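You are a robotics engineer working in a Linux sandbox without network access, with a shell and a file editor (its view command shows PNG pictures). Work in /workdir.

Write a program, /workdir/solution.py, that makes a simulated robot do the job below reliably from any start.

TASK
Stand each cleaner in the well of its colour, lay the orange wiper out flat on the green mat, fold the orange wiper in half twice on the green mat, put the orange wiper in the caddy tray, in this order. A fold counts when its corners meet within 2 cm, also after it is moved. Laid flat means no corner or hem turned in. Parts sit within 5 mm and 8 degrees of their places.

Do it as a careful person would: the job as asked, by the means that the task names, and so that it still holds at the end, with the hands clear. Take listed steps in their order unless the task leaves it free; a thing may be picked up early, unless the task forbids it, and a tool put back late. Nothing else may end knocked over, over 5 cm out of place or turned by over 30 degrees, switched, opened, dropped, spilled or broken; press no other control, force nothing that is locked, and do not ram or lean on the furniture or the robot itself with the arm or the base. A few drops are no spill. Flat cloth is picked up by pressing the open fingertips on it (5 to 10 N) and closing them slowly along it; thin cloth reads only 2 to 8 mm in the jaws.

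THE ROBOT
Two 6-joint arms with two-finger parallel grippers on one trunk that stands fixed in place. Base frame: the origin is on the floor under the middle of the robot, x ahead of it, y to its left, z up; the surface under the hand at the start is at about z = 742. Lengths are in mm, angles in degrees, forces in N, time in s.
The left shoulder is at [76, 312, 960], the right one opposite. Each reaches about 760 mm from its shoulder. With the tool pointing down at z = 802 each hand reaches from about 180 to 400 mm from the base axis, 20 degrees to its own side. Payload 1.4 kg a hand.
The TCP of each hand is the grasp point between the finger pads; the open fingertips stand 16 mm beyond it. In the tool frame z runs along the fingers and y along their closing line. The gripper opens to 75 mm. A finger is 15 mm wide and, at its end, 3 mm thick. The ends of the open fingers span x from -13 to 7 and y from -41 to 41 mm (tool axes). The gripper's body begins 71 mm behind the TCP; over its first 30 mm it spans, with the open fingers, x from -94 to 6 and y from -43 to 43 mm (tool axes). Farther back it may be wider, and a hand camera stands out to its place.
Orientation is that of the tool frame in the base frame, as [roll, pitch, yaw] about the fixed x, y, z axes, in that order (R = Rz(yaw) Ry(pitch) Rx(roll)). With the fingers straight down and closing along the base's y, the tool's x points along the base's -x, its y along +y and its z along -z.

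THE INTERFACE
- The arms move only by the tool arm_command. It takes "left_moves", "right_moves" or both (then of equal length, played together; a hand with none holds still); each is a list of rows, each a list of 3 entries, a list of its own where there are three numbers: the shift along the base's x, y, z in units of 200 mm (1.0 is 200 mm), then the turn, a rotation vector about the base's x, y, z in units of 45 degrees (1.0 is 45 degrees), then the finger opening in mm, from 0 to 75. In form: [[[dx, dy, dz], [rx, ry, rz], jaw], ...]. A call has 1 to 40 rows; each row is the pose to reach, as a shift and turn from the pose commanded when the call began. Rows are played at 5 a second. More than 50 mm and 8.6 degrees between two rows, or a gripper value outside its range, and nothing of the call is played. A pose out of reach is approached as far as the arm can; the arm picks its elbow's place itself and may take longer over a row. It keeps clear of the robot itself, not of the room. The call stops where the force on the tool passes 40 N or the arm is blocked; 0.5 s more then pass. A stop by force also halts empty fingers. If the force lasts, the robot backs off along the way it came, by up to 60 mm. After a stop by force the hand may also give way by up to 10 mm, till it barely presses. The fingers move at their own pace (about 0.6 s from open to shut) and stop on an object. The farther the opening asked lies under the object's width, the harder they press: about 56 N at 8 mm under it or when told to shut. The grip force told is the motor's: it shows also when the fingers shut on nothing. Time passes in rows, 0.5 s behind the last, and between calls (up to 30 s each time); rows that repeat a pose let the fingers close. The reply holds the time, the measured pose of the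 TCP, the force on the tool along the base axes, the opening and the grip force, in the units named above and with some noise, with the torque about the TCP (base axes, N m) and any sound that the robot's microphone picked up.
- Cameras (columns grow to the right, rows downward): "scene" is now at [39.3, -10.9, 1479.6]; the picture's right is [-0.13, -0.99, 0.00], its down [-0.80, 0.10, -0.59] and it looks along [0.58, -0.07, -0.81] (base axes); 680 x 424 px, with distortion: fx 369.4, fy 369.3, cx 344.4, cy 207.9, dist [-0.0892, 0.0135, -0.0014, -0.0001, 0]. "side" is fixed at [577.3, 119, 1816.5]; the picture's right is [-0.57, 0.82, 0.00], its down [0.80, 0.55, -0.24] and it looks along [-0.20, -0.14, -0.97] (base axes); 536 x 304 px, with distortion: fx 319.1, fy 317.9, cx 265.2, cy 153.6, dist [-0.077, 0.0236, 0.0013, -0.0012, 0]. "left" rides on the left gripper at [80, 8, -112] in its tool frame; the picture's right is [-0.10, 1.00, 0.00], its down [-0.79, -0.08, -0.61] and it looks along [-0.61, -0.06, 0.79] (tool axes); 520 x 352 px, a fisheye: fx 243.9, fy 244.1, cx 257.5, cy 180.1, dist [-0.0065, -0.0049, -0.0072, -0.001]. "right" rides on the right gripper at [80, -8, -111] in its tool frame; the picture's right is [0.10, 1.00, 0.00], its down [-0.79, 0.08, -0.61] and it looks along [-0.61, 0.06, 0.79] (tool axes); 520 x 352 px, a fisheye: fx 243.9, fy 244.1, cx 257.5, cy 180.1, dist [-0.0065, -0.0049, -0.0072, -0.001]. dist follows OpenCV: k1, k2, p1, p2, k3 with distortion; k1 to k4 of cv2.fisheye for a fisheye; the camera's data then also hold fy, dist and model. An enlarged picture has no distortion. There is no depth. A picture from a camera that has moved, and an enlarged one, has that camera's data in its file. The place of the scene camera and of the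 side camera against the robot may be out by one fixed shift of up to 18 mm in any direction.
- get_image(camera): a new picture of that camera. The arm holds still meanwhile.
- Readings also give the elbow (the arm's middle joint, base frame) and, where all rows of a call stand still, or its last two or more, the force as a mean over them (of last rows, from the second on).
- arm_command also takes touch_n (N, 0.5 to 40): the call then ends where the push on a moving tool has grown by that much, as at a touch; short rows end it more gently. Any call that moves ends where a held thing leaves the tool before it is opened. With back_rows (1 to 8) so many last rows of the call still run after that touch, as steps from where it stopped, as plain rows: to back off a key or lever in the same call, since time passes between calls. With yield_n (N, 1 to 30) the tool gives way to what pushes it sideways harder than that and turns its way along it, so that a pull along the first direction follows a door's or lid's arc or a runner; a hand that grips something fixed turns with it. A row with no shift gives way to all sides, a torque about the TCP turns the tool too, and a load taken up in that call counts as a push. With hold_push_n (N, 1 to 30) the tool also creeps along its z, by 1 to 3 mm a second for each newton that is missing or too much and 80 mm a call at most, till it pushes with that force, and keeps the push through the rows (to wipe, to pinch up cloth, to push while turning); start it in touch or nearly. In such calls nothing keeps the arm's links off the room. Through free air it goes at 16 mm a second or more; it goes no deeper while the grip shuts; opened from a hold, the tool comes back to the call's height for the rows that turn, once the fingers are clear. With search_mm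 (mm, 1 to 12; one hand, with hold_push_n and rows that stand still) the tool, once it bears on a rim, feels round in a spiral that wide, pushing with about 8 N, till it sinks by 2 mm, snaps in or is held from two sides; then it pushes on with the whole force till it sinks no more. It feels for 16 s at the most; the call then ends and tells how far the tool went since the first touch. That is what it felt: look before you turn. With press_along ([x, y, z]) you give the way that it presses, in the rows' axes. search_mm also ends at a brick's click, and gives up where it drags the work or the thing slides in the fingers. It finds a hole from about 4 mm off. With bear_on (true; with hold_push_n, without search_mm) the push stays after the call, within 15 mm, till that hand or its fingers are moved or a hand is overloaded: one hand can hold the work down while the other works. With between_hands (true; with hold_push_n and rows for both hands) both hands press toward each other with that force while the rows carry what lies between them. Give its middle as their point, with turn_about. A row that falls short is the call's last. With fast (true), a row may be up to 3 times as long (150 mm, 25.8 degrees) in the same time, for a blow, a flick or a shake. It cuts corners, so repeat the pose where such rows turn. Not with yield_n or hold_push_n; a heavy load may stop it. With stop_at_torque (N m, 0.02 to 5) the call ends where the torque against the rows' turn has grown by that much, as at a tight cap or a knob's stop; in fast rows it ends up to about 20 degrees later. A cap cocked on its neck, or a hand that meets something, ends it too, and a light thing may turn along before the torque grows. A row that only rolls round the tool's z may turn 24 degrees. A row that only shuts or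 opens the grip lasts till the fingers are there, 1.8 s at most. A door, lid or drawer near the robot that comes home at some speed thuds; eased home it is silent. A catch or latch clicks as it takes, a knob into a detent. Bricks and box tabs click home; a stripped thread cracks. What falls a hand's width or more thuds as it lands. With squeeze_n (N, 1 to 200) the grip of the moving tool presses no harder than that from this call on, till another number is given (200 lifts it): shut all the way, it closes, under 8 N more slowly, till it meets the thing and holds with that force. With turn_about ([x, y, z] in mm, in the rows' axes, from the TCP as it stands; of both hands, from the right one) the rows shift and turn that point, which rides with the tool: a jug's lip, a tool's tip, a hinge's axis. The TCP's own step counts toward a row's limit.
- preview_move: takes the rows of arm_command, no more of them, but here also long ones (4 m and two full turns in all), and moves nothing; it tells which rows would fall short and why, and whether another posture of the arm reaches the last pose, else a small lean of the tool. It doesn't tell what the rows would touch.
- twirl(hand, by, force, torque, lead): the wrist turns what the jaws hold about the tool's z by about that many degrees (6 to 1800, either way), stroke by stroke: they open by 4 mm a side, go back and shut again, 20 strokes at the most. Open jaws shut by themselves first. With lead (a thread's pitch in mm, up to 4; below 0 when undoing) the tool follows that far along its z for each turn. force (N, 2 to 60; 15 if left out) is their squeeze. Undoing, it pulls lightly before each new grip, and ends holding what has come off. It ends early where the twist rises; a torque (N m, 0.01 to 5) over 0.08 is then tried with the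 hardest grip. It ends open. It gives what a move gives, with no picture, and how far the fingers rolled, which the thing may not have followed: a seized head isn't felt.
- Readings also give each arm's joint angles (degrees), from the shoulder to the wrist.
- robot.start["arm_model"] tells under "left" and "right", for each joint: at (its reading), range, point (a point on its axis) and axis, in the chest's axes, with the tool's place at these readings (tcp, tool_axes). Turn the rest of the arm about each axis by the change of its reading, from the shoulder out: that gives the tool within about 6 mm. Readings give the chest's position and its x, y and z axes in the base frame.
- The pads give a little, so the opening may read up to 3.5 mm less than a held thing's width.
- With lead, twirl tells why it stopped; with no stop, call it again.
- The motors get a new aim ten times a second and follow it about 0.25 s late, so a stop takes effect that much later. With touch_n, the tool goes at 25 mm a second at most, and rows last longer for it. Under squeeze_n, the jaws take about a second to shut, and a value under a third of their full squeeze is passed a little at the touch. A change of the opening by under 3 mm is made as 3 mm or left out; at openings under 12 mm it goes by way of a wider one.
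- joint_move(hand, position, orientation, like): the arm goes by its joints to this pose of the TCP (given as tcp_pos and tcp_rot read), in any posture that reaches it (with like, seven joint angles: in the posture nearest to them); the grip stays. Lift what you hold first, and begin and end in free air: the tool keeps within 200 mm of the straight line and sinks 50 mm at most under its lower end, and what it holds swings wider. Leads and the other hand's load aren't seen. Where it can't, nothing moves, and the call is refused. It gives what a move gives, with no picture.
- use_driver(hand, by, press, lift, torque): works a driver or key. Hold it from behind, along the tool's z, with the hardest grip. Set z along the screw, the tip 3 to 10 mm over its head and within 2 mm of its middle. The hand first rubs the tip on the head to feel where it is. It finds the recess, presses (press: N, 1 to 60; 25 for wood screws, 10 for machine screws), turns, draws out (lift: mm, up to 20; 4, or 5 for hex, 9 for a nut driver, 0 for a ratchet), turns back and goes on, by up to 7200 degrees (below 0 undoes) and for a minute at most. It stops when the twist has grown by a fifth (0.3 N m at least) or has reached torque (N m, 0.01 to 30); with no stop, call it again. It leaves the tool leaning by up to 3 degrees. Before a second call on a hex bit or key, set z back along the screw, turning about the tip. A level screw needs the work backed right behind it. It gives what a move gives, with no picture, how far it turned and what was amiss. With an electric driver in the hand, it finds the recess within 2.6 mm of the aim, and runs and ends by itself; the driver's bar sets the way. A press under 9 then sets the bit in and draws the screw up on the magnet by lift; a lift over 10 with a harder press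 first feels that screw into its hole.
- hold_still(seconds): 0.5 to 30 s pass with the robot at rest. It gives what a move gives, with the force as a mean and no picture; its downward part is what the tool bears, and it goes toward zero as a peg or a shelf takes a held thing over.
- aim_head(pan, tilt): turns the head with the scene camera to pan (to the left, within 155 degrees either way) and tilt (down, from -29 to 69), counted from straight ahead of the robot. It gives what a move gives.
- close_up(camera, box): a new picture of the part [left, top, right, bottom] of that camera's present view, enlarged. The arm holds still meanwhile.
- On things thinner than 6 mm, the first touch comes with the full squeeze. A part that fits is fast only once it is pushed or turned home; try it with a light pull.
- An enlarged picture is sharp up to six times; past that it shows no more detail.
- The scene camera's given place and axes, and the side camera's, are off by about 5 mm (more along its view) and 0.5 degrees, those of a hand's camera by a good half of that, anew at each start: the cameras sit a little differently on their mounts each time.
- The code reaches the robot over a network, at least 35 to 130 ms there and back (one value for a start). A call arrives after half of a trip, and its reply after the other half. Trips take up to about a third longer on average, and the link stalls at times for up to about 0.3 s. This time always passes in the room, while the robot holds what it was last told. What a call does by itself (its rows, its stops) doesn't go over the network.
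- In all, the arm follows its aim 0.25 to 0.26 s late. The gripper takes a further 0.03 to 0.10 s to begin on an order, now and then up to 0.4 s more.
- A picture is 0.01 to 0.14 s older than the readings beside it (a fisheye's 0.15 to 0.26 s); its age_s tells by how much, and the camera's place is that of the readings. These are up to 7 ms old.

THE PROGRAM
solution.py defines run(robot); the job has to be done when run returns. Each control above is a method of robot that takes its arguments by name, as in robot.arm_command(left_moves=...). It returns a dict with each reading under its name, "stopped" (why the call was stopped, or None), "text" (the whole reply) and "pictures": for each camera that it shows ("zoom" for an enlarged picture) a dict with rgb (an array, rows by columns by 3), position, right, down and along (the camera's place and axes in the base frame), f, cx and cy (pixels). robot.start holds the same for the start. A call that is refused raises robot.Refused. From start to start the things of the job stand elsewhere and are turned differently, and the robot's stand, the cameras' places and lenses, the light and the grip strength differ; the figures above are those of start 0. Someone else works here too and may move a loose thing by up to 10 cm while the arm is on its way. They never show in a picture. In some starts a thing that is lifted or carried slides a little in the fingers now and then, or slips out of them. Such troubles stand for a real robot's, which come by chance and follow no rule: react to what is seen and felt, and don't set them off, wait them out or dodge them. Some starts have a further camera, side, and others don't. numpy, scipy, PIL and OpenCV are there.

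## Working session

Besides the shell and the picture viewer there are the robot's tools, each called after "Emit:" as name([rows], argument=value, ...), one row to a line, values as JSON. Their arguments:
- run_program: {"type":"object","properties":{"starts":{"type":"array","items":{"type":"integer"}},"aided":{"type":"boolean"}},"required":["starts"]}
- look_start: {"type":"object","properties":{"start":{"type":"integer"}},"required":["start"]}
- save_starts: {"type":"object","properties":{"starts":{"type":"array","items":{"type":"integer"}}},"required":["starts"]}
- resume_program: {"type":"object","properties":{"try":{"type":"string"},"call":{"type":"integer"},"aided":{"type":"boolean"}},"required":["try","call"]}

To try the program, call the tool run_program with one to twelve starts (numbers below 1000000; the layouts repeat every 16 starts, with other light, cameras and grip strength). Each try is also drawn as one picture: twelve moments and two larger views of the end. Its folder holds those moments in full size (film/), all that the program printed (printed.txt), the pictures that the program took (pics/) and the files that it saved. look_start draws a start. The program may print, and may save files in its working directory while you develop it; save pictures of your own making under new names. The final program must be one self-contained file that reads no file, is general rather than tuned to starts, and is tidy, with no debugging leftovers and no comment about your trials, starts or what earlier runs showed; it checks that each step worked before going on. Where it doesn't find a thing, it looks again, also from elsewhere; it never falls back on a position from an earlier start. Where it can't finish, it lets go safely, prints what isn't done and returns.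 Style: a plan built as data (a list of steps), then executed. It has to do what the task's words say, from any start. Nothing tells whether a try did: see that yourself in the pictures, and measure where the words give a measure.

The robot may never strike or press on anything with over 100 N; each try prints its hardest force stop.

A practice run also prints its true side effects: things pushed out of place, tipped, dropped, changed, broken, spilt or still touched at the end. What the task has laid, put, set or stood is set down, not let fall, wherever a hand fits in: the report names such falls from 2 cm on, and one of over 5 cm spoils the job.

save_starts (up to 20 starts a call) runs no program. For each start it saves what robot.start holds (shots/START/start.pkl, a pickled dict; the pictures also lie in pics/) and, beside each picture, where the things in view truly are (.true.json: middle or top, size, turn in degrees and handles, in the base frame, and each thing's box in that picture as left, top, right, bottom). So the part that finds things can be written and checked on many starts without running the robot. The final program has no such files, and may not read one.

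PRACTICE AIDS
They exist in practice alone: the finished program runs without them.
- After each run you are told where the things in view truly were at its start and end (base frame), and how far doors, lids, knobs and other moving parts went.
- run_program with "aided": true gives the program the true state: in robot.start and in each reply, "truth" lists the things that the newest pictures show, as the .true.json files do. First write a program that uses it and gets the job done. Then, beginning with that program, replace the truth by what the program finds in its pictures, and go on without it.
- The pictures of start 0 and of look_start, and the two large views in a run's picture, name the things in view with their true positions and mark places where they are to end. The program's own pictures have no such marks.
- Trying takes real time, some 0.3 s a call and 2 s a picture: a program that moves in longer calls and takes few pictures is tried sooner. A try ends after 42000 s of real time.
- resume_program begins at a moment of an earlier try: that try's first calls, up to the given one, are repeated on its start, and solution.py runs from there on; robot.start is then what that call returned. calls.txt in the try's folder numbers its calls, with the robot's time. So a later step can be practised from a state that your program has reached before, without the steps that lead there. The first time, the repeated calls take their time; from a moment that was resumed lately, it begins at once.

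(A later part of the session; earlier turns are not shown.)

```bash
cd /workdir; cat src/60_cloth.py src/70_spread.py
```

```text
# ---------------------------------------------------------------- the wiper

# How to set the open fingertips down to either side of a spot. The hand's azimuth may be off by about play, or by a
# whole period. With sweep 0 the fingers meet at the spot; with 1 or -1 the one to the left or right stays where it
# is, and the other, lowered by a roll of the hand, comes to it.
Hold = namedtuple("Hold", "spot azimuth play opening sweep period roll", defaults=(56, 0, 180, 0))
Stance = namedtuple("Stance", "pose opening shift")


def wiper_in(picture):
    """The wiper's pixels, without the dim glow that it casts on a hand."""
    orange, brightness = mask_of(picture, "orange"), picture.rgb.max(axis=-1)
    return orange & (brightness > 0.35 * np.median(np.append(brightness[orange], 0)))


class Outline:
    """The wiper's outline on the table, anticlockwise, a point every 2 mm."""

    def __init__(self, picture):
        cloth = largest(wiper_in(picture))
        points = picture.places(outline(cloth), MAT_Z + 3)
        if len(points) < 40:
            raise Trouble("the wiper is not to be seen")
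        points = ndimage.gaussian_filter1d(points, 1.0, axis=0, mode="wrap")
        if cv2.contourArea(np.float32(points), True) < 0:
            points = points[::-1]
        closed = np.vstack([points, points[:1]])
        walked = np.cumsum(vec(0, length(np.diff(closed, axis=0))))
        steps = np.arange(0, walked[-1], 2.0)
        self.points = np.stack([np.interp(steps, walked, closed[:, k]) for k in (0, 1)], axis=-1)
        self.share = cv2.contourArea(np.float32(self.points)) / WIPER_SIZE ** 2
        self.middle = self.points.mean(axis=0)
        self.bend = self.turning(15)
        self.plain = self.plainness(picture, ndimage.binary_erosion(cloth))

    def __getitem__(self, k):
        return self.points[k % len(self.points)]

    def turning(self, span):
        """By how many degrees the outline turns at each of its points."""
        k = np.arange(len(self.points))
        return wrap(heading(self[k + span] - self[k]) - heading(self[k] - self[k - span]))

    def plainness(self, picture, cloth):
        """From 0 to 1 for each point: a hem on the mat has the wiper's plain colour, a fold has lights and shades."""
        k = np.arange(len(self.points))
        band = self.points + np.multiply.outer(np.arange(2.5, 20, 1.5), leftward(unit(self[k + 3] - self[k - 3])))
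        plain = np.median(picture.rgb[cloth], axis=0)
        shade = length(cv2.GaussianBlur((picture.rgb - plain) * cloth[..., None], (0, 0), 1.2)) / length(plain)
        return np.interp(sample(shade, picture.pixels(at_height(band, MAT_Z + 3))).max(axis=0), (0.05, 0.13), (1, 0))

    def inward(self, k):
        return unit(leftward(unit(self[k + 18] - self[k]) - unit(self[k - 18] - self[k])))

    def corners(self):
        """The places where the outline comes to a point, each with how far it is from a clean right angle."""
        peaks = (self.bend == ndimage.maximum_filter1d(self.bend, 25, mode="wrap")) & (self.bend > 45)
        flaw = 0.6 * abs(self.bend - 90) + 0.7 * np.maximum(65 - self.turning(5), 0)
        return [(k, flaw[k]) for k in np.flatnonzero(peaks)]

    def straight_from(self, k, way):
        """The far end of the nearly straight stretch that runs from point k one way, and its worth."""
        best = (-np.inf, k)
        for count in range(40, 175):
            end = (k + way * count) % len(self.points)
            chord = self[end] - self[k]
            bulge = abs((self[k + way * np.arange(count)] - self[k]) @ leftward(unit(chord))).max()
            if length(chord) > WIPER_SIZE + 12 or bulge > 36:
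                break
            best = max(best, (length(chord) - 4 * bulge + 0.6 * min(self.bend[end], 90), end))
        return best[::-1]

    def quad(self, ahead):
        """Where the lines along its four sides meet, seen toward ahead: near right, far right, far left, near left."""
        yaw = ahead + wrap(cv2.minAreaRect(np.float32(self.points))[2] - ahead, 90)
        normals = toward(yaw + vec(180, 270, 0, 90))
        out = self.points @ normals.T
        nearest, lines = np.argmax(out - out.max(axis=0), axis=1), []
        for side, normal in enumerate(normals):
            points = self.points[nearest == side]
            along = points @ leftward(normal)
            points = points[abs(along - (along.max() + along.min()) / 2) < 0.42 * np.ptp(along) + 1]
            way, point = cv2.fitLine(np.float32(points), cv2.DIST_L1, 0, 0.01, 0.01).reshape(2, 2)
            normal = leftward(way) if abs(way @ normal) < 0.5 else normal
            lines.append(vec(normal, -normal @ point))
        meets = np.cross(lines, np.roll(lines, -1, axis=0))
        return meets[:, :2] / meets[:, 2:]

    def ends(self, ahead):
        """Its points that stand out farthest toward the corners of its quad."""
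        corners = self.quad(ahead)
        outward = unit(corners - np.roll(corners, 1, axis=0)) + unit(corners - np.roll(corners, -1, axis=0))
        return np.argmax(self.points @ outward.T, axis=0)

    def nearest(self, place):
        return self.points[np.argmin(length(self.points - place[..., None, :]), axis=-1)]


class Wiper:
    """Seeing, pinching and carrying the orange wiper."""

    def __init__(self, bench):
        self.bench, self.rig = bench, bench.rig

    def outline(self):
        area = at_height(self.bench.on_mat(vec(-215, -215, 260, 260), vec(-380, 260, -380, 260)), MAT_Z)
        picture = self.rig.look_at("scene", area)
        SEEN(self, picture, Outline(picture))  #dev
        return Outline(picture)

    def stance(self, hand, hold, walls=()):
        """The way, nearest to the one wished for, to set both fingertips on the table; or None."""
        turns, tips = (grid.ravel() for grid in np.meshgrid(np.arange(-180, 180, 5.0), np.arange(-35, 36, 5.0)))
        off = wrap(turns, hold.period)
        ahead = toward(hold.azimuth + off)
        rots = turn(at_height(hold.roll * (hold.sweep or 1) * ahead, 0)) @ tool(hold.azimuth + turns, tips)
        shifts = at_height(hold.opening / 2 * hold.sweep * leftward(ahead), 0)
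        poses = tip_pose(at_height(hold.spot, MAT_Z + 2), rots)
        room = np.min([self.rig.arms[hand].room(shifted(poses, shift)) for shift in (0, shifts + 26 * UP, 26 * UP)], axis=0)
        cost = (abs(off) * 10 / hold.play + 1.5 * np.maximum(abs(off) - hold.play, 0) + 0.5 * abs(tips)
                + 0.1 * abs(wrap(hold.azimuth + turns) + 45 * SIDE[hand]) + 3 * np.maximum(min(14, 2 + hold.play) - room, 0))
        body = np.vstack([gripper_points(hold.opening) + [0, side * hold.opening / 4, 0] for side in {hold.sweep, -hold.sweep}])
        halfway = self.bench.cheapest(hand, shifted(poses, shifts / 2), np.where(room > 4, cost, np.inf), body, walls)
        if halfway is None:
            return None
        shift = at_height(tip_of(halfway)[:2] - hold.spot, 0)
        return Stance(shifted(halfway, -shift), hold.opening, 2 * shift)

    def stances(self, holds):
        walls, found, limbs = walls_between({hand: hold.spot for hand, hold in holds.items()}), {}, []
        for hand in sorted(holds, key=lambda hand: -holds[hand].spot[0]):
            found[hand] = self.stance(hand, holds[hand], walls[hand] + limbs)
            if not found[hand]:
                raise Trouble("the wiper lies where the hands have no room")
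            pose, _, shift = found[hand]
            limbs = [Link(start - lift, end - lift, radius) for lift in (0 * UP, shift + 30 * UP)
                     for start, end, radius in self.rig.arms[hand].limbs(shifted(pose, lift))]
        return found

    def hover(self, stances, height=13):
        """Bring the fingertips to rest just above their spots."""
        self.bench.travel({hand: shifted(stance.pose, (height + 13) * UP) for hand, stance in stances.items()},
                          {hand: stance.opening for hand, stance in stances.items()})
        self.rig.settle({hand: shifted(stance.pose, height * UP) for hand, stance in stances.items()})

    def bear(self, tracks, force, jaws=None):
        """Play rows while the hands press on the table; tell whether a fold that gave way ended them early."""
        stopped = self.rig.play(tracks, jaws, hold_push_n=force, press_along=[0, 0, -1])
        if stopped and "left the tool" not in stopped:
            raise Trouble(f"a hand has met something: {stopped}")
        return bool(stopped)

    def press(self, hands, force, rows=8):
        for count in (rows, 3, 3, 3):
            self.bear({hand: [self.rig.reading(hand)] * count for hand in hands}, force)
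            if all(self.rig.state[hand + "_ft_force"][2] > force / 2 for hand in hands):
                return

    def rub(self, shifts, force=2, opening=None):
        """Move the hands along the table while they press on it."""
        shares = np.linspace(0, 1, 3 + int(max(map(length, shifts.values())) / 7))[1:]
        self.bear({hand: [shifted(self.rig.reading(hand), vec(share * shift, 0)) for share in shares]
                   for hand, shift in shifts.items()}, force, opening and dict.fromkeys(shifts, shares * opening))

    def slide(self, goals, force=2):
        """Rub the fingertips to their goals; the soft arms stay behind at first."""
        for _ in range(3):
            misses = {hand: goal - self.rig.tip(hand)[:2] for hand, goal in goals.items()}
            if max(map(length, misses.values())) > 3:
                self.rub({hand: miss + 2 * unit(miss) for hand, miss in misses.items()}, force)

    def raise_hands(self, hands, height=30):
        self.rig.try_move({hand: shifted(self.rig.pose(hand), height * UP) for hand in hands}, step=15)

    def pinch(self, stances, height=13):
        self.hover(stances, height)
        return self.nip(stances)

    def nip(self, stances):
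        """Press the open fingertips on the cloth, shut them and lift a little; tell whether all have cloth."""
        rig = self.rig
        self.press(stances, 8, 7)
        for hand in stances: HAND(hand, f'down {tip_of(stances[hand].pose)}')  #dev
        for hand in stances:
            rig.arms[hand].lower(0.4 * np.clip(rig.tip(hand)[2] - MAT_Z - 3, -6, 6))
        for _ in range(4):
            jaws = {hand: vec(np.linspace(max(rig.width(hand), 7), 7, 7), 0, 0, 0) for hand in stances}
            tracks = {hand: [shifted(rig.reading(hand), stance.shift * (jaws[hand][0] - jaw) / stance.opening)
                             for jaw in jaws[hand]] for hand, stance in stances.items()}
            if not self.bear(tracks, 8, jaws):
                break
        for hand in stances: HAND(hand, 'shut')  #dev
        self.raise_hands(stances)
        LOG('NIP', [rig.width(hand) for hand in stances])  #dev
        return self.holds(stances)

    def holds(self, hands=HANDS):
        return all(self.rig.jaw[hand] == 0 and self.rig.width(hand) > 0.5 for hand in hands)

    def lead(self, legs, step=30, stiffness=(0, 0, 0)):
        """Lead the hands along; each leg tells for each of them where its fingertips are to be and its wished turn."""
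        rig = self.rig
        routes = {hand: [rig.pose(hand)] for hand in legs[0]}
        for start, end in zip([{hand: Pose(rig.tip(hand), rig.pose(hand).rot) for hand in routes}] + legs, legs):
            count = 1 + int(max(max(length(end[hand].pos - start[hand].pos) / 70,
                                    length(turn_between(start[hand].rot, end[hand].rot)) / 20) for hand in routes))
            for share in np.arange(1, count + 1) / count:
                wishes = {hand: between(start[hand], end[hand], share) for hand in routes}
                walls, limbs = walls_between({hand: wish.pos for hand, wish in wishes.items()}), []
                for hand in sorted(routes, key=lambda hand: -wishes[hand].pos[0]):
                    pose = self.bench.aloft(hand, *wishes[hand], walls=walls[hand] + limbs, opening=rig.jaw[hand] + 4,
                                            after=routes[hand][-1], stiffness=stiffness)
                    routes[hand].append(shifted(pose, rig.jaw[hand] / 2 * abs(pose.rot[2, 1]) * UP))
                    limbs = rig.arms[hand].limbs(pose)
        rig.move({hand: route[1:] for hand, route in routes.items()}, step)

    def let_go(self, hands=HANDS):
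        """Bring what the hands hold down to the mat, open them and draw them aside."""
        rig, bench = self.rig, self.bench
        laden = [hand for hand in hands if self.holds([hand])]
        if laden:
            middle = np.mean([rig.tip(hand) for hand in laden], axis=0)
            shift = (np.clip(middle[:2], bench.mat - 70, bench.mat + 70) - middle[:2]) * (middle[2] > MAT_Z + 60)
            with contextlib.suppress(Trouble):
                self.lead([{hand: Pose(at_height(rig.tip(hand)[:2] + shift, z), rig.pose(hand).rot) for hand in laden}
                           for z in (middle[2], MAT_Z + 20)])
        rig.stand({hand: [max(rig.jaw[hand], opening) for opening in (20, 40)] for hand in hands})
        bench.park(*sorted(hands, key=lambda hand: rig.tip(hand)[0]))


class Spreader(Wiper):
    """Opening the crumpled wiper and laying it out flat."""

    HEM = (0, 2.5, 1.5)  # a held hem bends over the fingertips, but buckles if the hand leans or swivels
    INSET = 22  # a hem is held this far from its corners

    def __init__(self, bench):
        super().__init__(bench)
        self.last_held, self.shares, self.mishaps, self.top_only = [], [0.0], 0, False
        self.laid, self.stroked = False, 0

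    def target(self):
        """The place on the mat for the flat wiper, where both hands can work on it."""
        y = self.bench.mat[1]
        return vec(np.interp(y, (-245, -150), (384, 392)), np.clip(-110, y - 25, y + 33))

    def drag(self, shape):
        """Lift the wiper by one end and draw it across the mat, so that a corner trails behind."""
        rig, (_, y) = self.rig, self.bench.mat
        free = (np.min([length(shape.points - place) for place in self.last_held], axis=0) if self.last_held
                else length(shape.points - shape.middle) - 0.5 * np.maximum(shape.points[:, 0] - shape.middle[0], 0))
        k = np.argmax(free + 0.3 * np.clip(shape.bend, 0, 90) - 2 * np.maximum(215 - shape.points[:, 0], 0)
                      - 2 * np.maximum(shape.points[:, 1] - y - 170, 0))
        hold = Hold(shape[k] + (45 if shape.turning(5)[k] > 50 else 22) * shape.inward(k), heading(shape.inward(k)) - 90, 60)
        if not self.pinch(self.stances({"right": hold})):
            self.last_held = [hold.spot]
            raise Trouble("the fingers have missed the wiper")
        way = 1 if len(self.last_held) == 1 and self.last_held[0][1] < y - 200 else -1
        lane = y - 75 + (np.clip(-130 - y, 0, 80) if way < 0 else 0)
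        path = [at_height(rig.tip("right"), 950)] + [vec(345, lane + way * along, MAT_Z + height) for along, height in
                                                     ((-245, 420), (-135, 365), (232, 40), (245, 18))]
        legs = [{"right": Pose(tip, tool(azimuth_of(rig.pose("right")), 0))} for tip in path]
        self.lead(legs[:2], 36)
        self.lead(legs[2:], 36)
        self.last_held = [rig.tip("right")[:2]]
        self.let_go(["right"])

    def hold_at(self, shape, k, end, way):
        """How to take, at point k, the stretch of the outline that runs from there one way to another point."""
        square, play, bend = heading(shape[end] - shape[k]) + 90 * way, 10 if shape.share > 0.62 else 25, shape.bend[k]
        along = min(self.INSET, max(32, length(shape[end] - shape[k]) / 2 - 65))
        k += way * (int(along / 2) if bend > 40 else 12 if bend < -10 else 0)
        inward = square + np.clip(wrap(heading(shape[k + 16 * way] - shape[k]) + 90 * way - square), -play, play)
        if self.top_only and bend < 115:
            return Hold(shape[k] + 34 * toward(inward), inward - 90, 25, 52, sweep=1)
        spot = shape[k] + 14 * toward(inward)
        return Hold(spot + [np.clip(240 - spot[0], 0, 16), 0], inward - 90, play, 52, sweep=1, roll=3)

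    def hems(self, shape):
        """Stretches of the outline that may be one hem, as worth, first point, last point and way; the best first."""
        def freedom(k):
            return min([240] + [length(shape[k] - place) for place in self.last_held])

        def plain(k, end, way):
            return np.take(shape.plain, k + way * np.arange(way * (end - k) % len(shape.plain) + 1), mode="wrap").mean()

        found = []
        for (k, flaw), way in itertools.product(shape.corners(), (1, -1)):
            end, worth = shape.straight_from(k, way)
            skew = abs(wrap(heading(shape[end] - shape[k]) - 90, 180))
            found.append((0.25 * worth + 0.12 * freedom(k) + 0.08 * freedom(end) + 0.25 * min(freedom(k) + freedom(end) - 200, 0)
                          + 70 * plain(k, end, way) + 20 * plain(k - 20, k + 20, 1) - flaw - 0.15 * skew, k, end, way))
        if shape.share > 0.62:
            ends = shape.ends(0)
            sides = shape[np.roll(ends, -1)] - shape[ends]
            for k, end, side, opposite in zip(ends, np.roll(ends, -1), sides, np.roll(sides, 2, axis=0)):
                found.append((length(side - opposite) / 2 - 0.2 * abs(wrap(heading(side) + 90))
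                              + 0.5 * min(max(freedom(k), freedom(end)), 180), k, end, 1))
        return sorted(found, reverse=True)

    def pair(self, shape):
        """Stances at both ends of a hem that the hands can get at squarely, or None."""
        best = 45, None
        for worth, k, end, way in self.hems(shape):
            holds = dict(zip(HANDS, sorted([self.hold_at(shape, k, end, way), self.hold_at(shape, end, k, -way)],
                                           key=lambda hold: -hold.spot @ toward(115))))
            left, span = holds["left"], holds["right"].spot - holds["left"].spot
            way = 1 if toward(left.azimuth) @ span > 0 else -1
            holds["left"] = left._replace(azimuth=left.azimuth + 90 - 90 * way, sweep=way, period=360)
            if worth > best[0] and length(span) > 95:
                with contextlib.suppress(Trouble):
                    stances = self.stances(holds)
                    worth -= sum(0.6 * max(abs(wrap(azimuth_of(stances[hand].pose) - hold.azimuth, hold.period)) - hold.play, 0)
                                 for hand, hold in holds.items())
                    if worth > best[0]:
                        best = worth, stances
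        if best[1]: LOG('PAIR', best[0]); MARK([tip_of(s.pose)[:2] for s in best[1].values()])  #dev
        return best[1]

    def stretch(self):
        """Draw the hands apart till the cloth between them is taut; tell how far apart they are then."""
        rig = self.rig
        for rows in (8, 20, 20):
            before = rig.tip("right")
            rig.stand({"right": [0] * rows}, hold_push_n=3, press_along=unit(at_height(before - rig.tip("left"), 0)).tolist())
            gap = length(rig.tip("right") - rig.tip("left"))
            LOG('stretch', length(rig.tip("right") - before), 'gap', gap)  #dev
            if not self.holds():
                raise Trouble("the wiper has slipped out of the fingers")
            if length(rig.tip("right") - before) < 2.2 * rows or gap > 380:
                break
        return gap

    def lay(self, stances):
        """Take the wiper up with both hands, let it hang open and draw it onto the mat, away from the robot."""
        rig, target = self.rig, self.target()
        if not self.pinch(stances):
            raise Trouble("the fingers have missed the wiper")
        span = rig.tip("left") - rig.tip("right")
        azimuths = {hand: azimuth_of(rig.pose(hand)) + wrap(90 - heading(span)) for hand in HANDS}
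        leans = {hand: lean_of(rig.pose(hand)) for hand in HANDS}
        square = {"left": -88, "right": 88 if azimuths["right"] > -10 else -88}

        def leg(x, height, tilt=0, over=0.7):
            """A hand that gripped askew has to be askew the other way when the wiper has turned over."""
            y = target[1] + max(132 - self.INSET - gap / 2, 0)
            skews = {hand: over * np.clip(wrap(azimuths[hand] - 90, 180), -30, 30) for hand in HANDS}
            return {hand: Pose(vec(x, y + SIDE[hand] * gap / 2, MAT_Z + height),
                               turn([0, tilt, 0]) @ tool(square[hand] - skews[hand], leans[hand]))
                    for hand in HANDS}

        def drop():
            return np.hypot(258, max(304 - 2 * self.INSET - gap, 0))

        gap = length(span) - 3
        self.lead([{hand: Pose(at_height(rig.tip(hand), MAT_Z + 120), rig.pose(hand).rot) for hand in HANDS},
                   leg(330, drop() + 40, over=0)], 36, self.HEM)
        if gap < WIPER_SIZE - 16 - 2 * self.INSET:
            gap = self.stretch() - 5
        JAWS(self, 'hang')  #dev
        end = target[0] + (108 if gap < 280 else 60)
        self.lead([leg(205, drop() + 15, over=0)], 25, self.HEM)
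        rig.wait(0.8)
        CURTAIN(self, 'near')  #dev
        self.lead([leg(250, drop() - 15, over=0), leg(end - 14, 45, 10), leg(end, 14, 5)], 26, self.HEM)
        CURTAIN(self, 'low')  #dev
        self.last_held = [rig.tip(hand)[:2] for hand in HANDS]
        rig.stand(dict.fromkeys(HANDS, [12, 24]))
        self.lead([leg(end + 18, 11)], 10)
        rig.stand({"right": [16, 8, 0, 0]})
        self.lead([{**leg(end + 46, height, -8), "right": leg(end + 18, 11)["right"]} for height in (6, 50)], 10)
        uncurled = self.uncurl()
        self.bench.park(*HANDS)
        self.laid, self.stroked = uncurled, 0

    def uncurl(self):
        """The pinch has creased the hem, so that it would curl up. Bend it the other way, and smooth it outward."""
        rig = self.rig
        spot, rot = rig.tip("right")[:2], rig.pose("right").rot

        def leg(back, height, tilt):
            slant = 18 * (back > 0)
            return {"right": Pose(at_height(spot - back * toward(-slant), MAT_Z + height),
                                  turn(-slant * back / 50 * UP) @ turn([0, tilt, 0]) @ rot)}

        LOG('REGRIP', rig.width('right'))  #dev
        held = self.holds(["right"])
        if held:
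            self.lead([leg(16, 28, 0), leg(46, 48, 10), leg(76, 42, 22), leg(100, 8, 32)], 20, self.HEM)
            self.lead([leg(84, 32, 20), leg(60, 44, 10), leg(30, 38, 8), leg(-4, 16, 8)], 20, self.HEM)
        rig.stand({"right": [12, 24]})
        self.lead([leg(-28, 8, -8), leg(-28, 50, -8)], 10)
        return held

    def strokes(self, shape):
        """A hand, its stance and its run-up for each blunt corner of a nearly flat wiper.

        A corner that is turned in lies on top at the far hem, where it can be stroked open, but below at the near one.
        The far right corner is left alone: it would stay bent, and it is the one that ends uppermost."""
        corners, found = shape.quad(0), []
        near, far = (((11, 18), (7, 60)), ((0, 0), (11, 60)), ((0, 0), (0, 0)))[min(self.stroked, 2)]
        for corner, (least, most), hands in zip(corners, (near, (0, 0), far, near), (HANDS[::-1], HANDS[::-1], HANDS, HANDS)):
            gaps, diagonal = length(shape.points - corner), unit(corners.mean(axis=0) - corner)
            inward = unit(shape.points[gaps < gaps.min() + 2].mean(axis=0) - corner + max(25 - gaps.min(), 0) * diagonal)
            hold = Hold(corner + 31 * inward, heading(inward) - 90, 12, 74, sweep=1, roll=-1.5)
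            if self.laid and least < gaps.min() < most and shape.share > 0.86:
                found += [(hand, stance, vec(max(2 * gaps.min() - 40, 0) * inward, 0))
                          for hand in hands if (stance := self.stance(hand, hold))][:1]
        return found

    def stroke(self, hand, stance, run_up):
        """Hold the wiper down with one finger, and smooth a corner outward with the other."""
        rig = self.rig
        self.hover({hand: Stance(shifted(stance.pose, 0.86 * stance.shift + run_up), 10, 0)}, 16)
        self.press([hand], 5)
        HAND(hand, f'stroke {tip_of(stance.pose) + .86 * stance.shift}')  #dev
        shares = np.minimum(np.arange(1, 11) / 8, 1)
        self.bear({hand: [shifted(rig.reading(hand), -0.86 * share * stance.shift) for share in shares]}, 5,
                  {hand: 10 + shares * (stance.opening - 10)})
        rig.try_move({hand: [shifted(rig.pose(hand), shift) for shift in (6 * UP, 6 * UP - run_up, 45 * UP - run_up)]}, 10)
        PEEK(self, 'stroked', hand)  #dev
        self.bench.park(hand)

    def is_flat(self, shape=None):
        """Each pinch leaves a crease, so the corners may be a little blunter after each try at a nearly flat wiper."""
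        shape = shape or self.outline()
        corners = shape.quad(0)
        hems = np.roll(corners, -1, axis=0) - corners
        flaw = max(300 * (0.99 - shape.share), *length(shape.nearest(corners) - corners) + [0, 3, 2, 0])
        LOG('sides', length(hems), 'cuts', length(shape.nearest(corners) - corners), 'flaw', flaw)  #dev
        return (self.laid and flaw < min(9.5 + sum(share > 0.9 for share in self.shares), 18)
                and abs(heading(hems[0] - hems[2])) < 15 and abs(shape.points - self.bench.mat).max() < MAT_SIZE / 2 + 25
                and not self.strokes(shape))

    def open_up(self, shape):
        """Make one move that brings the wiper nearer to lying flat."""
        LIMIT(self)  #dev
        strokes = self.strokes(shape)
        self.stroked += 1
        if strokes:
            TAG('stroke')  #dev
            for stroke in strokes:
                self.stroke(*stroke)
            return
        # A finger that comes from outside takes all layers. Where the wiper lies double, or where that got no
        # farther, both fingers come down on the top layer.
        stuck = not self.top_only and shape.share < min(self.shares[-1] + 0.05, 0.82)
        self.top_only = len(self.last_held) == 2 and (stuck or 0.42 < shape.share < 0.56)
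        LOG('top only', self.top_only)  #dev
        stances = self.last_held and self.mishaps < (5 if shape.share > 0.7 else 2) and self.pair(shape)
        TAG('lay' if stances else 'drag')  #dev
        self.mishaps, self.laid = self.mishaps + 1, False
        if stances:
            self.lay(stances)
        else:
            self.drag(shape)
        self.shares.append(shape.share)
        self.mishaps = 0

    def spread(self):
        for _ in range(12):
            shape = self.outline()
            if self.is_flat(shape):
                return
            self.open_up(shape)
```

```bash
cd /workdir; cat src/80_fold.py src/90_plan.py; cat dev/expF.py
```

```text
class Folder(Spreader):
    """Folding the flat wiper and putting it in the tray."""

    def __init__(self, bench):
        super().__init__(bench)
        self.aims = {"left": 0.0, "right": 0.0}
        self.lean, self.open_corner = 0.0, None

    def overhang(self, hand, ahead):
        """How much farther the wiper's edge runs ahead of the fingers that hold it than back from them."""
        picture = self.rig.look(hand)
        cloth = ndimage.binary_opening(wiper_in(picture), iterations=3)
        points = picture.places(np.argwhere(cloth)[:, ::-1], MAT_Z + 3) - self.rig.tip(hand)[:2]
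        spans = np.sort(points[(abs(points @ leftward(ahead)) < 45) & (length(points) < 172)] @ ahead)
        if len(spans) < 200:
            raise Trouble(f"the {hand} hand's camera does not show the wiper")
        LOG('overhang', hand, spans[[4, -5]], spans[[4, -5]].sum()); SHOT(picture, 'over', extra=dict(place=self.rig.tip(hand), inward=-SIDE[hand] * leftward(ahead)))  #dev
        return spans[4] + spans[-5] - 3  # the far hem is curled up, and so looks farther

    def take_middles(self, edges):
        """Pinch the side edges in their middles; a hand that misses aims better the next time."""
        ahead = leftward(unit(edges["right"] - edges["left"]))
        self.laid = False
        for depth in (9, 13, 17):
            if self.pinch(self.stances({
                    hand: Hold(edge + self.aims[hand] * ahead - depth * SIDE[hand] * leftward(ahead),
                               heading(ahead) - 90 * SIDE[hand], 3, 49, period=360, roll=-0.2 * (hand == "right"))
                    for hand, edge in edges.items() if not self.holds([hand])})):
                break
        if not self.holds():
            raise Trouble("the fingers have missed the wiper")
        overhangs = {hand: self.overhang(hand, ahead) for hand in HANDS}
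        self.aims = {hand: np.clip(self.aims[hand] + 0.18 * np.clip(overhangs[hand], -25, 25), -8, 8) for hand in HANDS}
        LOG('AIMS', self.aims)  #dev
        if max(map(abs, overhangs.values())) > 14:
            raise Trouble("the fingers have missed the middle of the wiper")

    def fold_once(self):
        """Lift the wiper along its middle, so that its halves hang side by side, and draw it down onto the mat.

        The right hand keeps its end of the crease for the next fold."""
        rig, corners, y = self.rig, self.outline().quad(0), self.bench.mat[1]
        # It is mostly the far hem that is curled and so looks short.
        self.take_middles({hand: near + (0.15 * length(far - near) + 0.35 * WIPER_SIZE) * unit(far - near)
                           for hand, (near, far) in (("left", corners[:1:-1]), ("right", corners[:2]))})
        gap, run = length(rig.tip("left") - rig.tip("right")), np.clip(self.bench.tray[0][0] - 245, 52, 70)
        leans = {hand: lean_of(rig.pose(hand)) for hand in HANDS}

        def leg(ahead, height, tilt=0):
            return {hand: Pose(vec(333 + ahead, np.clip(-200, y - 25, y + 12) + SIDE[hand] * gap / 2, MAT_Z + height),
                               turn([0, tilt, 0]) @ tool(-90 * SIDE[hand], leans[hand])) for hand in HANDS}

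        self.lead([{hand: Pose(at_height(rig.tip(hand), MAT_Z + 160), rig.pose(hand).rot) for hand in HANDS},
                   leg(-125, 160), leg(-125, 138)], 22, self.HEM)
        rig.wait(0.6)
        JAWS(self, 'hang')  #dev
        if not self.holds():
            raise Trouble("the wiper has slipped out of the fingers")
        self.lead([leg(-92, 115), leg(-43, 79, 8), leg(21, 27, 25), leg(run, 17, 25)], 22, self.HEM)
        JAWS(self, 'laid')  #dev
        self.last_held, self.lean = [rig.tip(hand)[:2] for hand in HANDS], leans["right"]
        self.leave_crease("left")

    def leave_crease(self, hand):
        tip, rot = self.rig.tip(hand), self.rig.pose(hand).rot
        self.rig.stand({hand: [15, 30]})
        self.lead([{hand: Pose(tip + shift, rot)} for shift in ([22, 0, 9], [30, 0, 53])], 20)
        self.bench.park(hand)

    def fold_again(self):
        """Lead the right end of the crease, low and on a half circle, to its left end: the fold rolls along behind it."""
        rig, corner, (goal, start) = self.rig, self.outline().quad(0)[3], self.last_held
        centre, radius, left = (goal + start) / 2, length(goal - start) / 2, unit(goal - start)

        def leg(swing, reach, height, tilt=-25):
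            azimuth = heading(left) - swing
            return {"right": Pose(at_height(centre - reach * radius * toward(azimuth), MAT_Z + height),
                                  turn(vec(tilt * toward(azimuth), 0)) @ tool(azimuth, self.lean))}

        self.lead([leg(4, 1, 40, 5), leg(15, 0.97, 48, -15)] + [leg(swing, 0.95, 40) for swing in range(30, 151, 15)]
                  + [leg(160, 0.98, 32), leg(169, 1, 22)], 16, (0, 1, 0))
        if not self.holds(["right"]):
            raise Trouble("the wiper has slipped out of the fingers")
        TAG('swung')  #dev
        # The upper corners still stand out over the hem. They move to the left as much as the crease moves ahead.
        offsets = (self.outline().points - corner) @ np.array([leftward(left), left]).T
        offsets = offsets[offsets[:, 0] > offsets[:, 0].max() - 12]
        short, long = np.clip(offsets[np.argmax(offsets.sum(axis=1))], (0, -65), (55, -5)) + [4, -6]
        LOG('short', short, 'long', long); HAND('right')  #dev
        end = shifted(rig.pose("right"), -vec((long + 1.06 * short) * left + short * leftward(left), 0))
        rig.settle({"right": self.bench.aloft("right", tip_of(end), end.rot)})
        VIEW(self, 'laid'); HAND('right')  #dev
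        self.leave_crease("right")
        self.open_corner = corner

    def lip(self, hand):
        """The end of the hand's lower finger."""
        pose = self.rig.pose(hand)
        return pose.pos + pose.rot @ vec(0, SIDE[hand] * self.rig.width(hand) / 2, 16)

    @staticmethod
    def scoop(hand, place, height, way, roll=55, opening=30):
        """The pose that puts the lip over a place, with the hand rolled so that its fingers point one way."""
        rot = turn(vec(-roll * leftward(way), 0)) @ tool(heading(way) + 90 * SIDE[hand], 0)
        return Pose(at_height(place, MAT_Z + height) - rot @ vec(0, SIDE[hand] * opening / 2, 16), rot)

    def is_half(self):
        shape = self.outline()
        corners = shape.quad(0)
        sides, cuts = length(np.roll(corners, -1, axis=0) - corners), length(shape.nearest(corners) - corners)
        LOG('half?', sides, cuts)  #dev
        return (self.holds(["right"]) and 0.45 < shape.share < 0.53
                and all(abs(sides - [150, 294, 147, 298]) < [11, 16, 10, 9]) and all(cuts[[0, 3]] < [12, 18]))

    def is_quarter(self):
        shape = self.outline()
        corners = shape.quad(0)
        sides, cuts = length(np.roll(corners, -1, axis=0) - corners), length(shape.nearest(corners) - corners)
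        LOG('quarter?', sides, cuts, self.open_corner is not None and corners[3] - self.open_corner)  #dev
        return (self.open_corner is not None and length(corners[3] - self.open_corner) < 18
                and 0.22 < shape.share < 0.27 and abs(sides - 149).max() < 11 and cuts[3] < 11)

    def is_stowed(self):
        (tray, yaw), rig = self.bench.tray, self.rig
        picture = rig.look_at("scene", at_height(tray + 190 * toward(yaw + vec(45, 135, 225, 315)), FLOOR_Z))
        points = picture.places(outline(largest(wiper_in(picture))), FLOOR_Z + 20)
        SHOT(picture, 'tray', extra=dict(mat=self.bench.mat, border=points, tray=self.bench.tray)); DIST('== tray 0.0', self.bench)  #dev
        return len(points) > 40 and abs((points - tray) @ toward(yaw + vec(0, 90)).T).max() < 104

    def gather(self, edge, inward):
        """Slip the right hand's lip under the round crease, and shut the fingers on it."""
        rig, hand = self.rig, "right"
        self.bench.travel({hand: self.scoop(hand, edge - 16 * inward, 28, inward)}, {hand: 36})
        rig.settle({hand: self.scoop(hand, edge - 10 * inward, 12, inward, opening=36)})
        self.press([hand], 3)
        floor = self.lip(hand)[2] - 2.4
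        self.slide({hand: edge + 11 * inward + (rig.tip(hand) - self.lip(hand))[:2]}, 3)
        jaws = [30, 24, 18, 13, 0, 0]
        track = [self.scoop(hand, edge + depth * inward, floor - MAT_Z + height, inward, opening=jaw)
                 for depth, height, jaw in zip((12, 13, 13, 13, 13, 13), (3, 4, 5, 6, 7, 7), jaws)]
        rig.play({hand: list(map(rig.arms[hand].told, track))}, {hand: jaws})
        rig.move({hand: self.scoop(hand, edge + 8 * inward, 14, inward, 15, 0)}, 10)

    def stow(self):
        """Take the folded wiper by its last crease, swing it round and draw it over the rim into the tray."""
        rig, shape = self.rig, self.outline()
        corners = shape.quad(0)
        way = leftward(unit(corners[0] - corners[1]))
        self.gather(shape.nearest(corners[:2].mean(axis=0)), -way)
        PEEK(self, 'taken', 'right')  #dev
        if not self.holds(["right"]):
            raise Trouble("the fingers have missed the crease")
        (tray, yaw), rot = self.bench.tray, rig.pose("right").rot
        across, grip = toward(yaw + 90), rig.tip("right")[:2]
        pivot = grip + max(grip[1] - self.bench.mat[1] - 58, -100) * way + 12 * leftward(way)
        legs = [(pivot + 113 * toward(heading(way) + swivel - 6), 16, min(swivel, 165)) for swivel in range(0, 193, 24)]
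        legs += [(tray + left * across + near * leftward(across), height, 165)
                 for left, near, height in ((-135, 9, 40), (-35, 9, 48), (22, 6, 28), (53, 4, 14))]
        for place, height, swivel in legs:
            self.lead([{"right": Pose(at_height(place, MAT_Z + height), turn(swivel * UP) @ rot)}], 16)
            if height == 48: VIEW(self, 'tow', pivot + [0, 70 + 3 * height]); JAWS(self, 'tow'); HAND('right')  #dev
        rig.stand({"right": [14, 26]})
        self.raise_hands(["right"], 50)
        self.bench.park("right")


# ----------------------------------------------------------------- the plan

# A step is done when its check holds. Its action is tried so many times at most, and recover follows any trouble.
Step = namedtuple("Step", "name action check tries recover")


def plan(rig):
    bench = Bench(rig)
    caddy, wiper = Caddy(bench), Folder(bench)
    return [
        Step("find the green mat", bench.find_mat, lambda: bench.mat is not None, 3, bench.stand_back),
        Step("find the caddy", caddy.survey, lambda: caddy.row is not None, 3, bench.stand_back),
        Step("true up the arms", bench.true_arms, lambda: not bench.untrue, 4, bench.stand_back),
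        Step("stand each cleaner in the well of its colour", caddy.fill, caddy.is_full, 12, bench.stand_back),
        Step("lay the wiper out flat on the mat", wiper.spread, wiper.is_flat, 24, wiper.let_go),
        Step("fold the wiper in half", wiper.fold_once, wiper.is_half, 16, wiper.let_go),
        Step("fold the wiper in half again", wiper.fold_again, wiper.is_quarter, 12, wiper.let_go),
        Step("put the wiper in the tray", wiper.stow, wiper.is_stowed, 8, wiper.let_go),
    ]


def attempt(action):
    """Run an action; tell whether it went without trouble and did not answer no."""
    try:
        return action() in (None, True)
    except Trouble as trouble:
        print(f"Trouble: {trouble}.")
        LOG('TROUBLE', trouble); [HAND(h, 'trouble') for h in HANDS]; SHOT(_DEV['rig'].look('scene'), 'trouble'); TAG('trouble')  #dev
        return False


def execute(steps):
    """Work through the steps, always going on behind the last one whose check holds; tell which are left undone."""
    tries, now = [0] * len(steps), 0
    while now < len(steps) and tries[now] < steps[now].tries:
        tries[now] += 1
        BEGIN(steps[now])  #dev
        if attempt(steps[now].action) and attempt(steps[now].check):
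            now += 1
        else:
            attempt(steps[now].recover)
            now = next((k + 1 for k in range(now, -1, -1) if attempt(steps[k].check)), 0)
    return steps[now:]


def run(robot):
    for step in execute(plan(Rig(robot))):
        print(f"Not done: {step.name}.")

_BEGIN = BEGIN
def BEGIN(step):
    n = step.action.__name__
    if n == 'spread' and 'limit' not in _DEV:
        bench = step.action.__self__.bench; _DEV['limit'] = bench.rig.state['t'] + CFG['limit']; _DEV['bench'] = bench; save(bench.rig, bench); LOG('SEATED')
    _BEGIN(step)

def run2(robot):
    for t in robot.start.get('truth', []): _DEV.setdefault('truth', {})[t['name']] = t
    _DEV.setdefault('truth', {})
    LOG('LEFT', [s.name for s in execute(plan(Rig(robot)))])
```

```bash
cd /workdir; grep -E "TROUBLE|REGRIP|sides" runs/102_start199/dev.log | cut -c1-150 | awk '!s[$0]++' | tail -62
```

```text
[214 t365] sides [196.8 247.6 217.4 267.2] cuts [17.8  9.9  6.8 19.8] flaw 115.5
[231 t409] REGRIP 1.8
[238 t426] sides [278.9 272.6 299.9 274.3] cuts [25.9  6.   5.3  8. ] flaw 29.5
[260 t472] REGRIP 2.2
[267 t488] sides [262.3 298.1 268.1 291.8] cuts [2.4 9.5 0.9 4.6] flaw 28.6
[286 t531] REGRIP 0.0
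[291 t543] sides [254.3 280.5 271.6 300.4] cuts [21.6  0.4  0.8  5.2] flaw 37.4
[311 t582] REGRIP 2.2
[318 t600] sides [257.8 294.  270.3 293.7] cuts [ 9.9  5.6  1.  10. ] flaw 29.9
[339 t651] REGRIP 1.8
[346 t667] sides [237.2 292.2 290.4 295.5] cuts [9.2 1.5 4.3 7.9] flaw 33.7
[366 t707] REGRIP 0.0
[371 t718] sides [264.8 297.5 266.9 292.1] cuts [5.7 8.8 0.4 5. ] flaw 29.1
[388 t761] REGRIP 0.0
[393 t773] sides [277.4 276.8 292.6 305.3] cuts [11.5  1.9  2.3  7.4] flaw 15.7
[411 t810] REGRIP 0.0
[417 t822] sides [287.1 293.3 298.1 292.6] cuts [ 8.8 11.2  3.1  5.5] flaw 14.2
[438 t873] REGRIP 2.2
[445 t889] sides [263.3 288.4 267.9 300.6] cuts [8.6 1.7 0.8 5.9] flaw 28.4
[447 t890] sides [263.1 288.3 267.9 300.8] cuts [8.8 1.9 0.7 5.9] flaw 28.4
[449 t890] sides [263.4 288.5 267.8 300.5] cuts [8.6 1.8 1.1 5.8] flaw 28.4
[466 t928] REGRIP 0.0
[471 t940] sides [264.8 294.8 268.7 295.5] cuts [8.2 3.8 0.8 5.4] flaw 27.7
[489 t982] REGRIP 1.8
[496 t999] sides [264.  289.4 262.2 298.2] cuts [13.2  1.5  2.2  5.3] flaw 30.4
[508 t1017] sides [264.2 290.4 261.9 294.2] cuts [8.5 1.  2.2 4.9] flaw 31.2
[526 t1053] REGRIP 1.8
[533 t1069] sides [259.1 292.3 269.2 295.9] cuts [12.3  4.8  0.4  7.7] flaw 32.8
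[545 t1087] sides [257.7 292.9 269.3 294.3] cuts [12.2  5.1  0.7  7.4] flaw 33.7
[566 t1131] REGRIP 0.0
[571 t1142] sides [271.6 285.5 310.6 300.7] cuts [14.7  7.2 21.7  3.4] flaw 23.7
[588 t1183] REGRIP 0.0
[593 t1195] sides [259.1 293.6 269.6 297.1] cuts [15.4  7.5  1.9  7.5] flaw 29.9
[614 t1240] REGRIP 1.8
[621 t1256] sides [251.3 273.6 268.9 301.6] cuts [24.8  1.7  3.1  6.9] flaw 40.2
[642 t1301] REGRIP 2.2
[649 t1317] sides [262.1 298.6 268.2 291.3] cuts [10.9  7.3  1.2  5.4] flaw 29.8
[670 t1368] REGRIP 1.8
[677 t1384] sides [264.8 291.7 266.6 298.5] cuts [14.4  2.2  0.5  3.1] flaw 28.4
[690 t1403] sides [264.4 292.7 266.9 295.8] cuts [9.5 2.4 0.9 3. ] flaw 28.7
[707 t1440] REGRIP 1.8
[714 t1457] sides [263.6 292.5 268.1 298.6] cuts [6.9 4.7 0.7 4.6] flaw 27.3
[716 t1458] sides [263.4 292.6 268.2 298.5] cuts [6.8 4.7 0.8 4.6] flaw 27.3
[718 t1458] sides [263.7 292.5 268.1 298.5] cuts [6.9 4.7 0.8 4.6] flaw 27.3
[736 t1501] REGRIP 0.0
[741 t1513] sides [295.1 291.6 292.9 298.2] cuts [11.9  4.4  4.1  4.4] flaw 11.9
[761 t1552] REGRIP 1.8
[769 t1570] sides [259.4 297.4 269.5 294.6] cuts [6.3 6.9 0.8 6.2] flaw 29.2
[790 t1616] REGRIP 0.0
[795 t1627] sides [258.7 287.1 273.1 296.7] cuts [15.7  1.4  1.   4. ] flaw 31.6
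[816 t1668] REGRIP 0.0
[822 t1680] sides [289.3 296.  301.2 297.2] cuts [17.2 16.4  3.3  6.3] flaw 19.4
[839 t1718] REGRIP 1.8
[846 t1735] sides [260.7 287.5 273.  298.4] cuts [28.7  0.8  0.1  3.9] flaw 33.5
[867 t1781] REGRIP 0.0
[872 t1793] sides [246.3 299.2 274.4 291.9] cuts [ 2.9 15.7  0.5 10.7] flaw 35.9
[893 t1839] REGRIP 0.0
[898 t1850] sides [254.1 296.1 284.1 298.3] cuts [20.4  0.1  5.8  3.4] flaw 25.8
[916 t1888] REGRIP 0.0
[921 t1899] sides [261.5 290.7 266.5 295.6] cuts [6.  9.7 0.6 4.7] flaw 31.9
[939 t1937] REGRIP 0.0
[944 t1949] sides [250.5 289.6 286.  299.3] cuts [16.2  1.2  5.9  4.9] flaw 26.7
```

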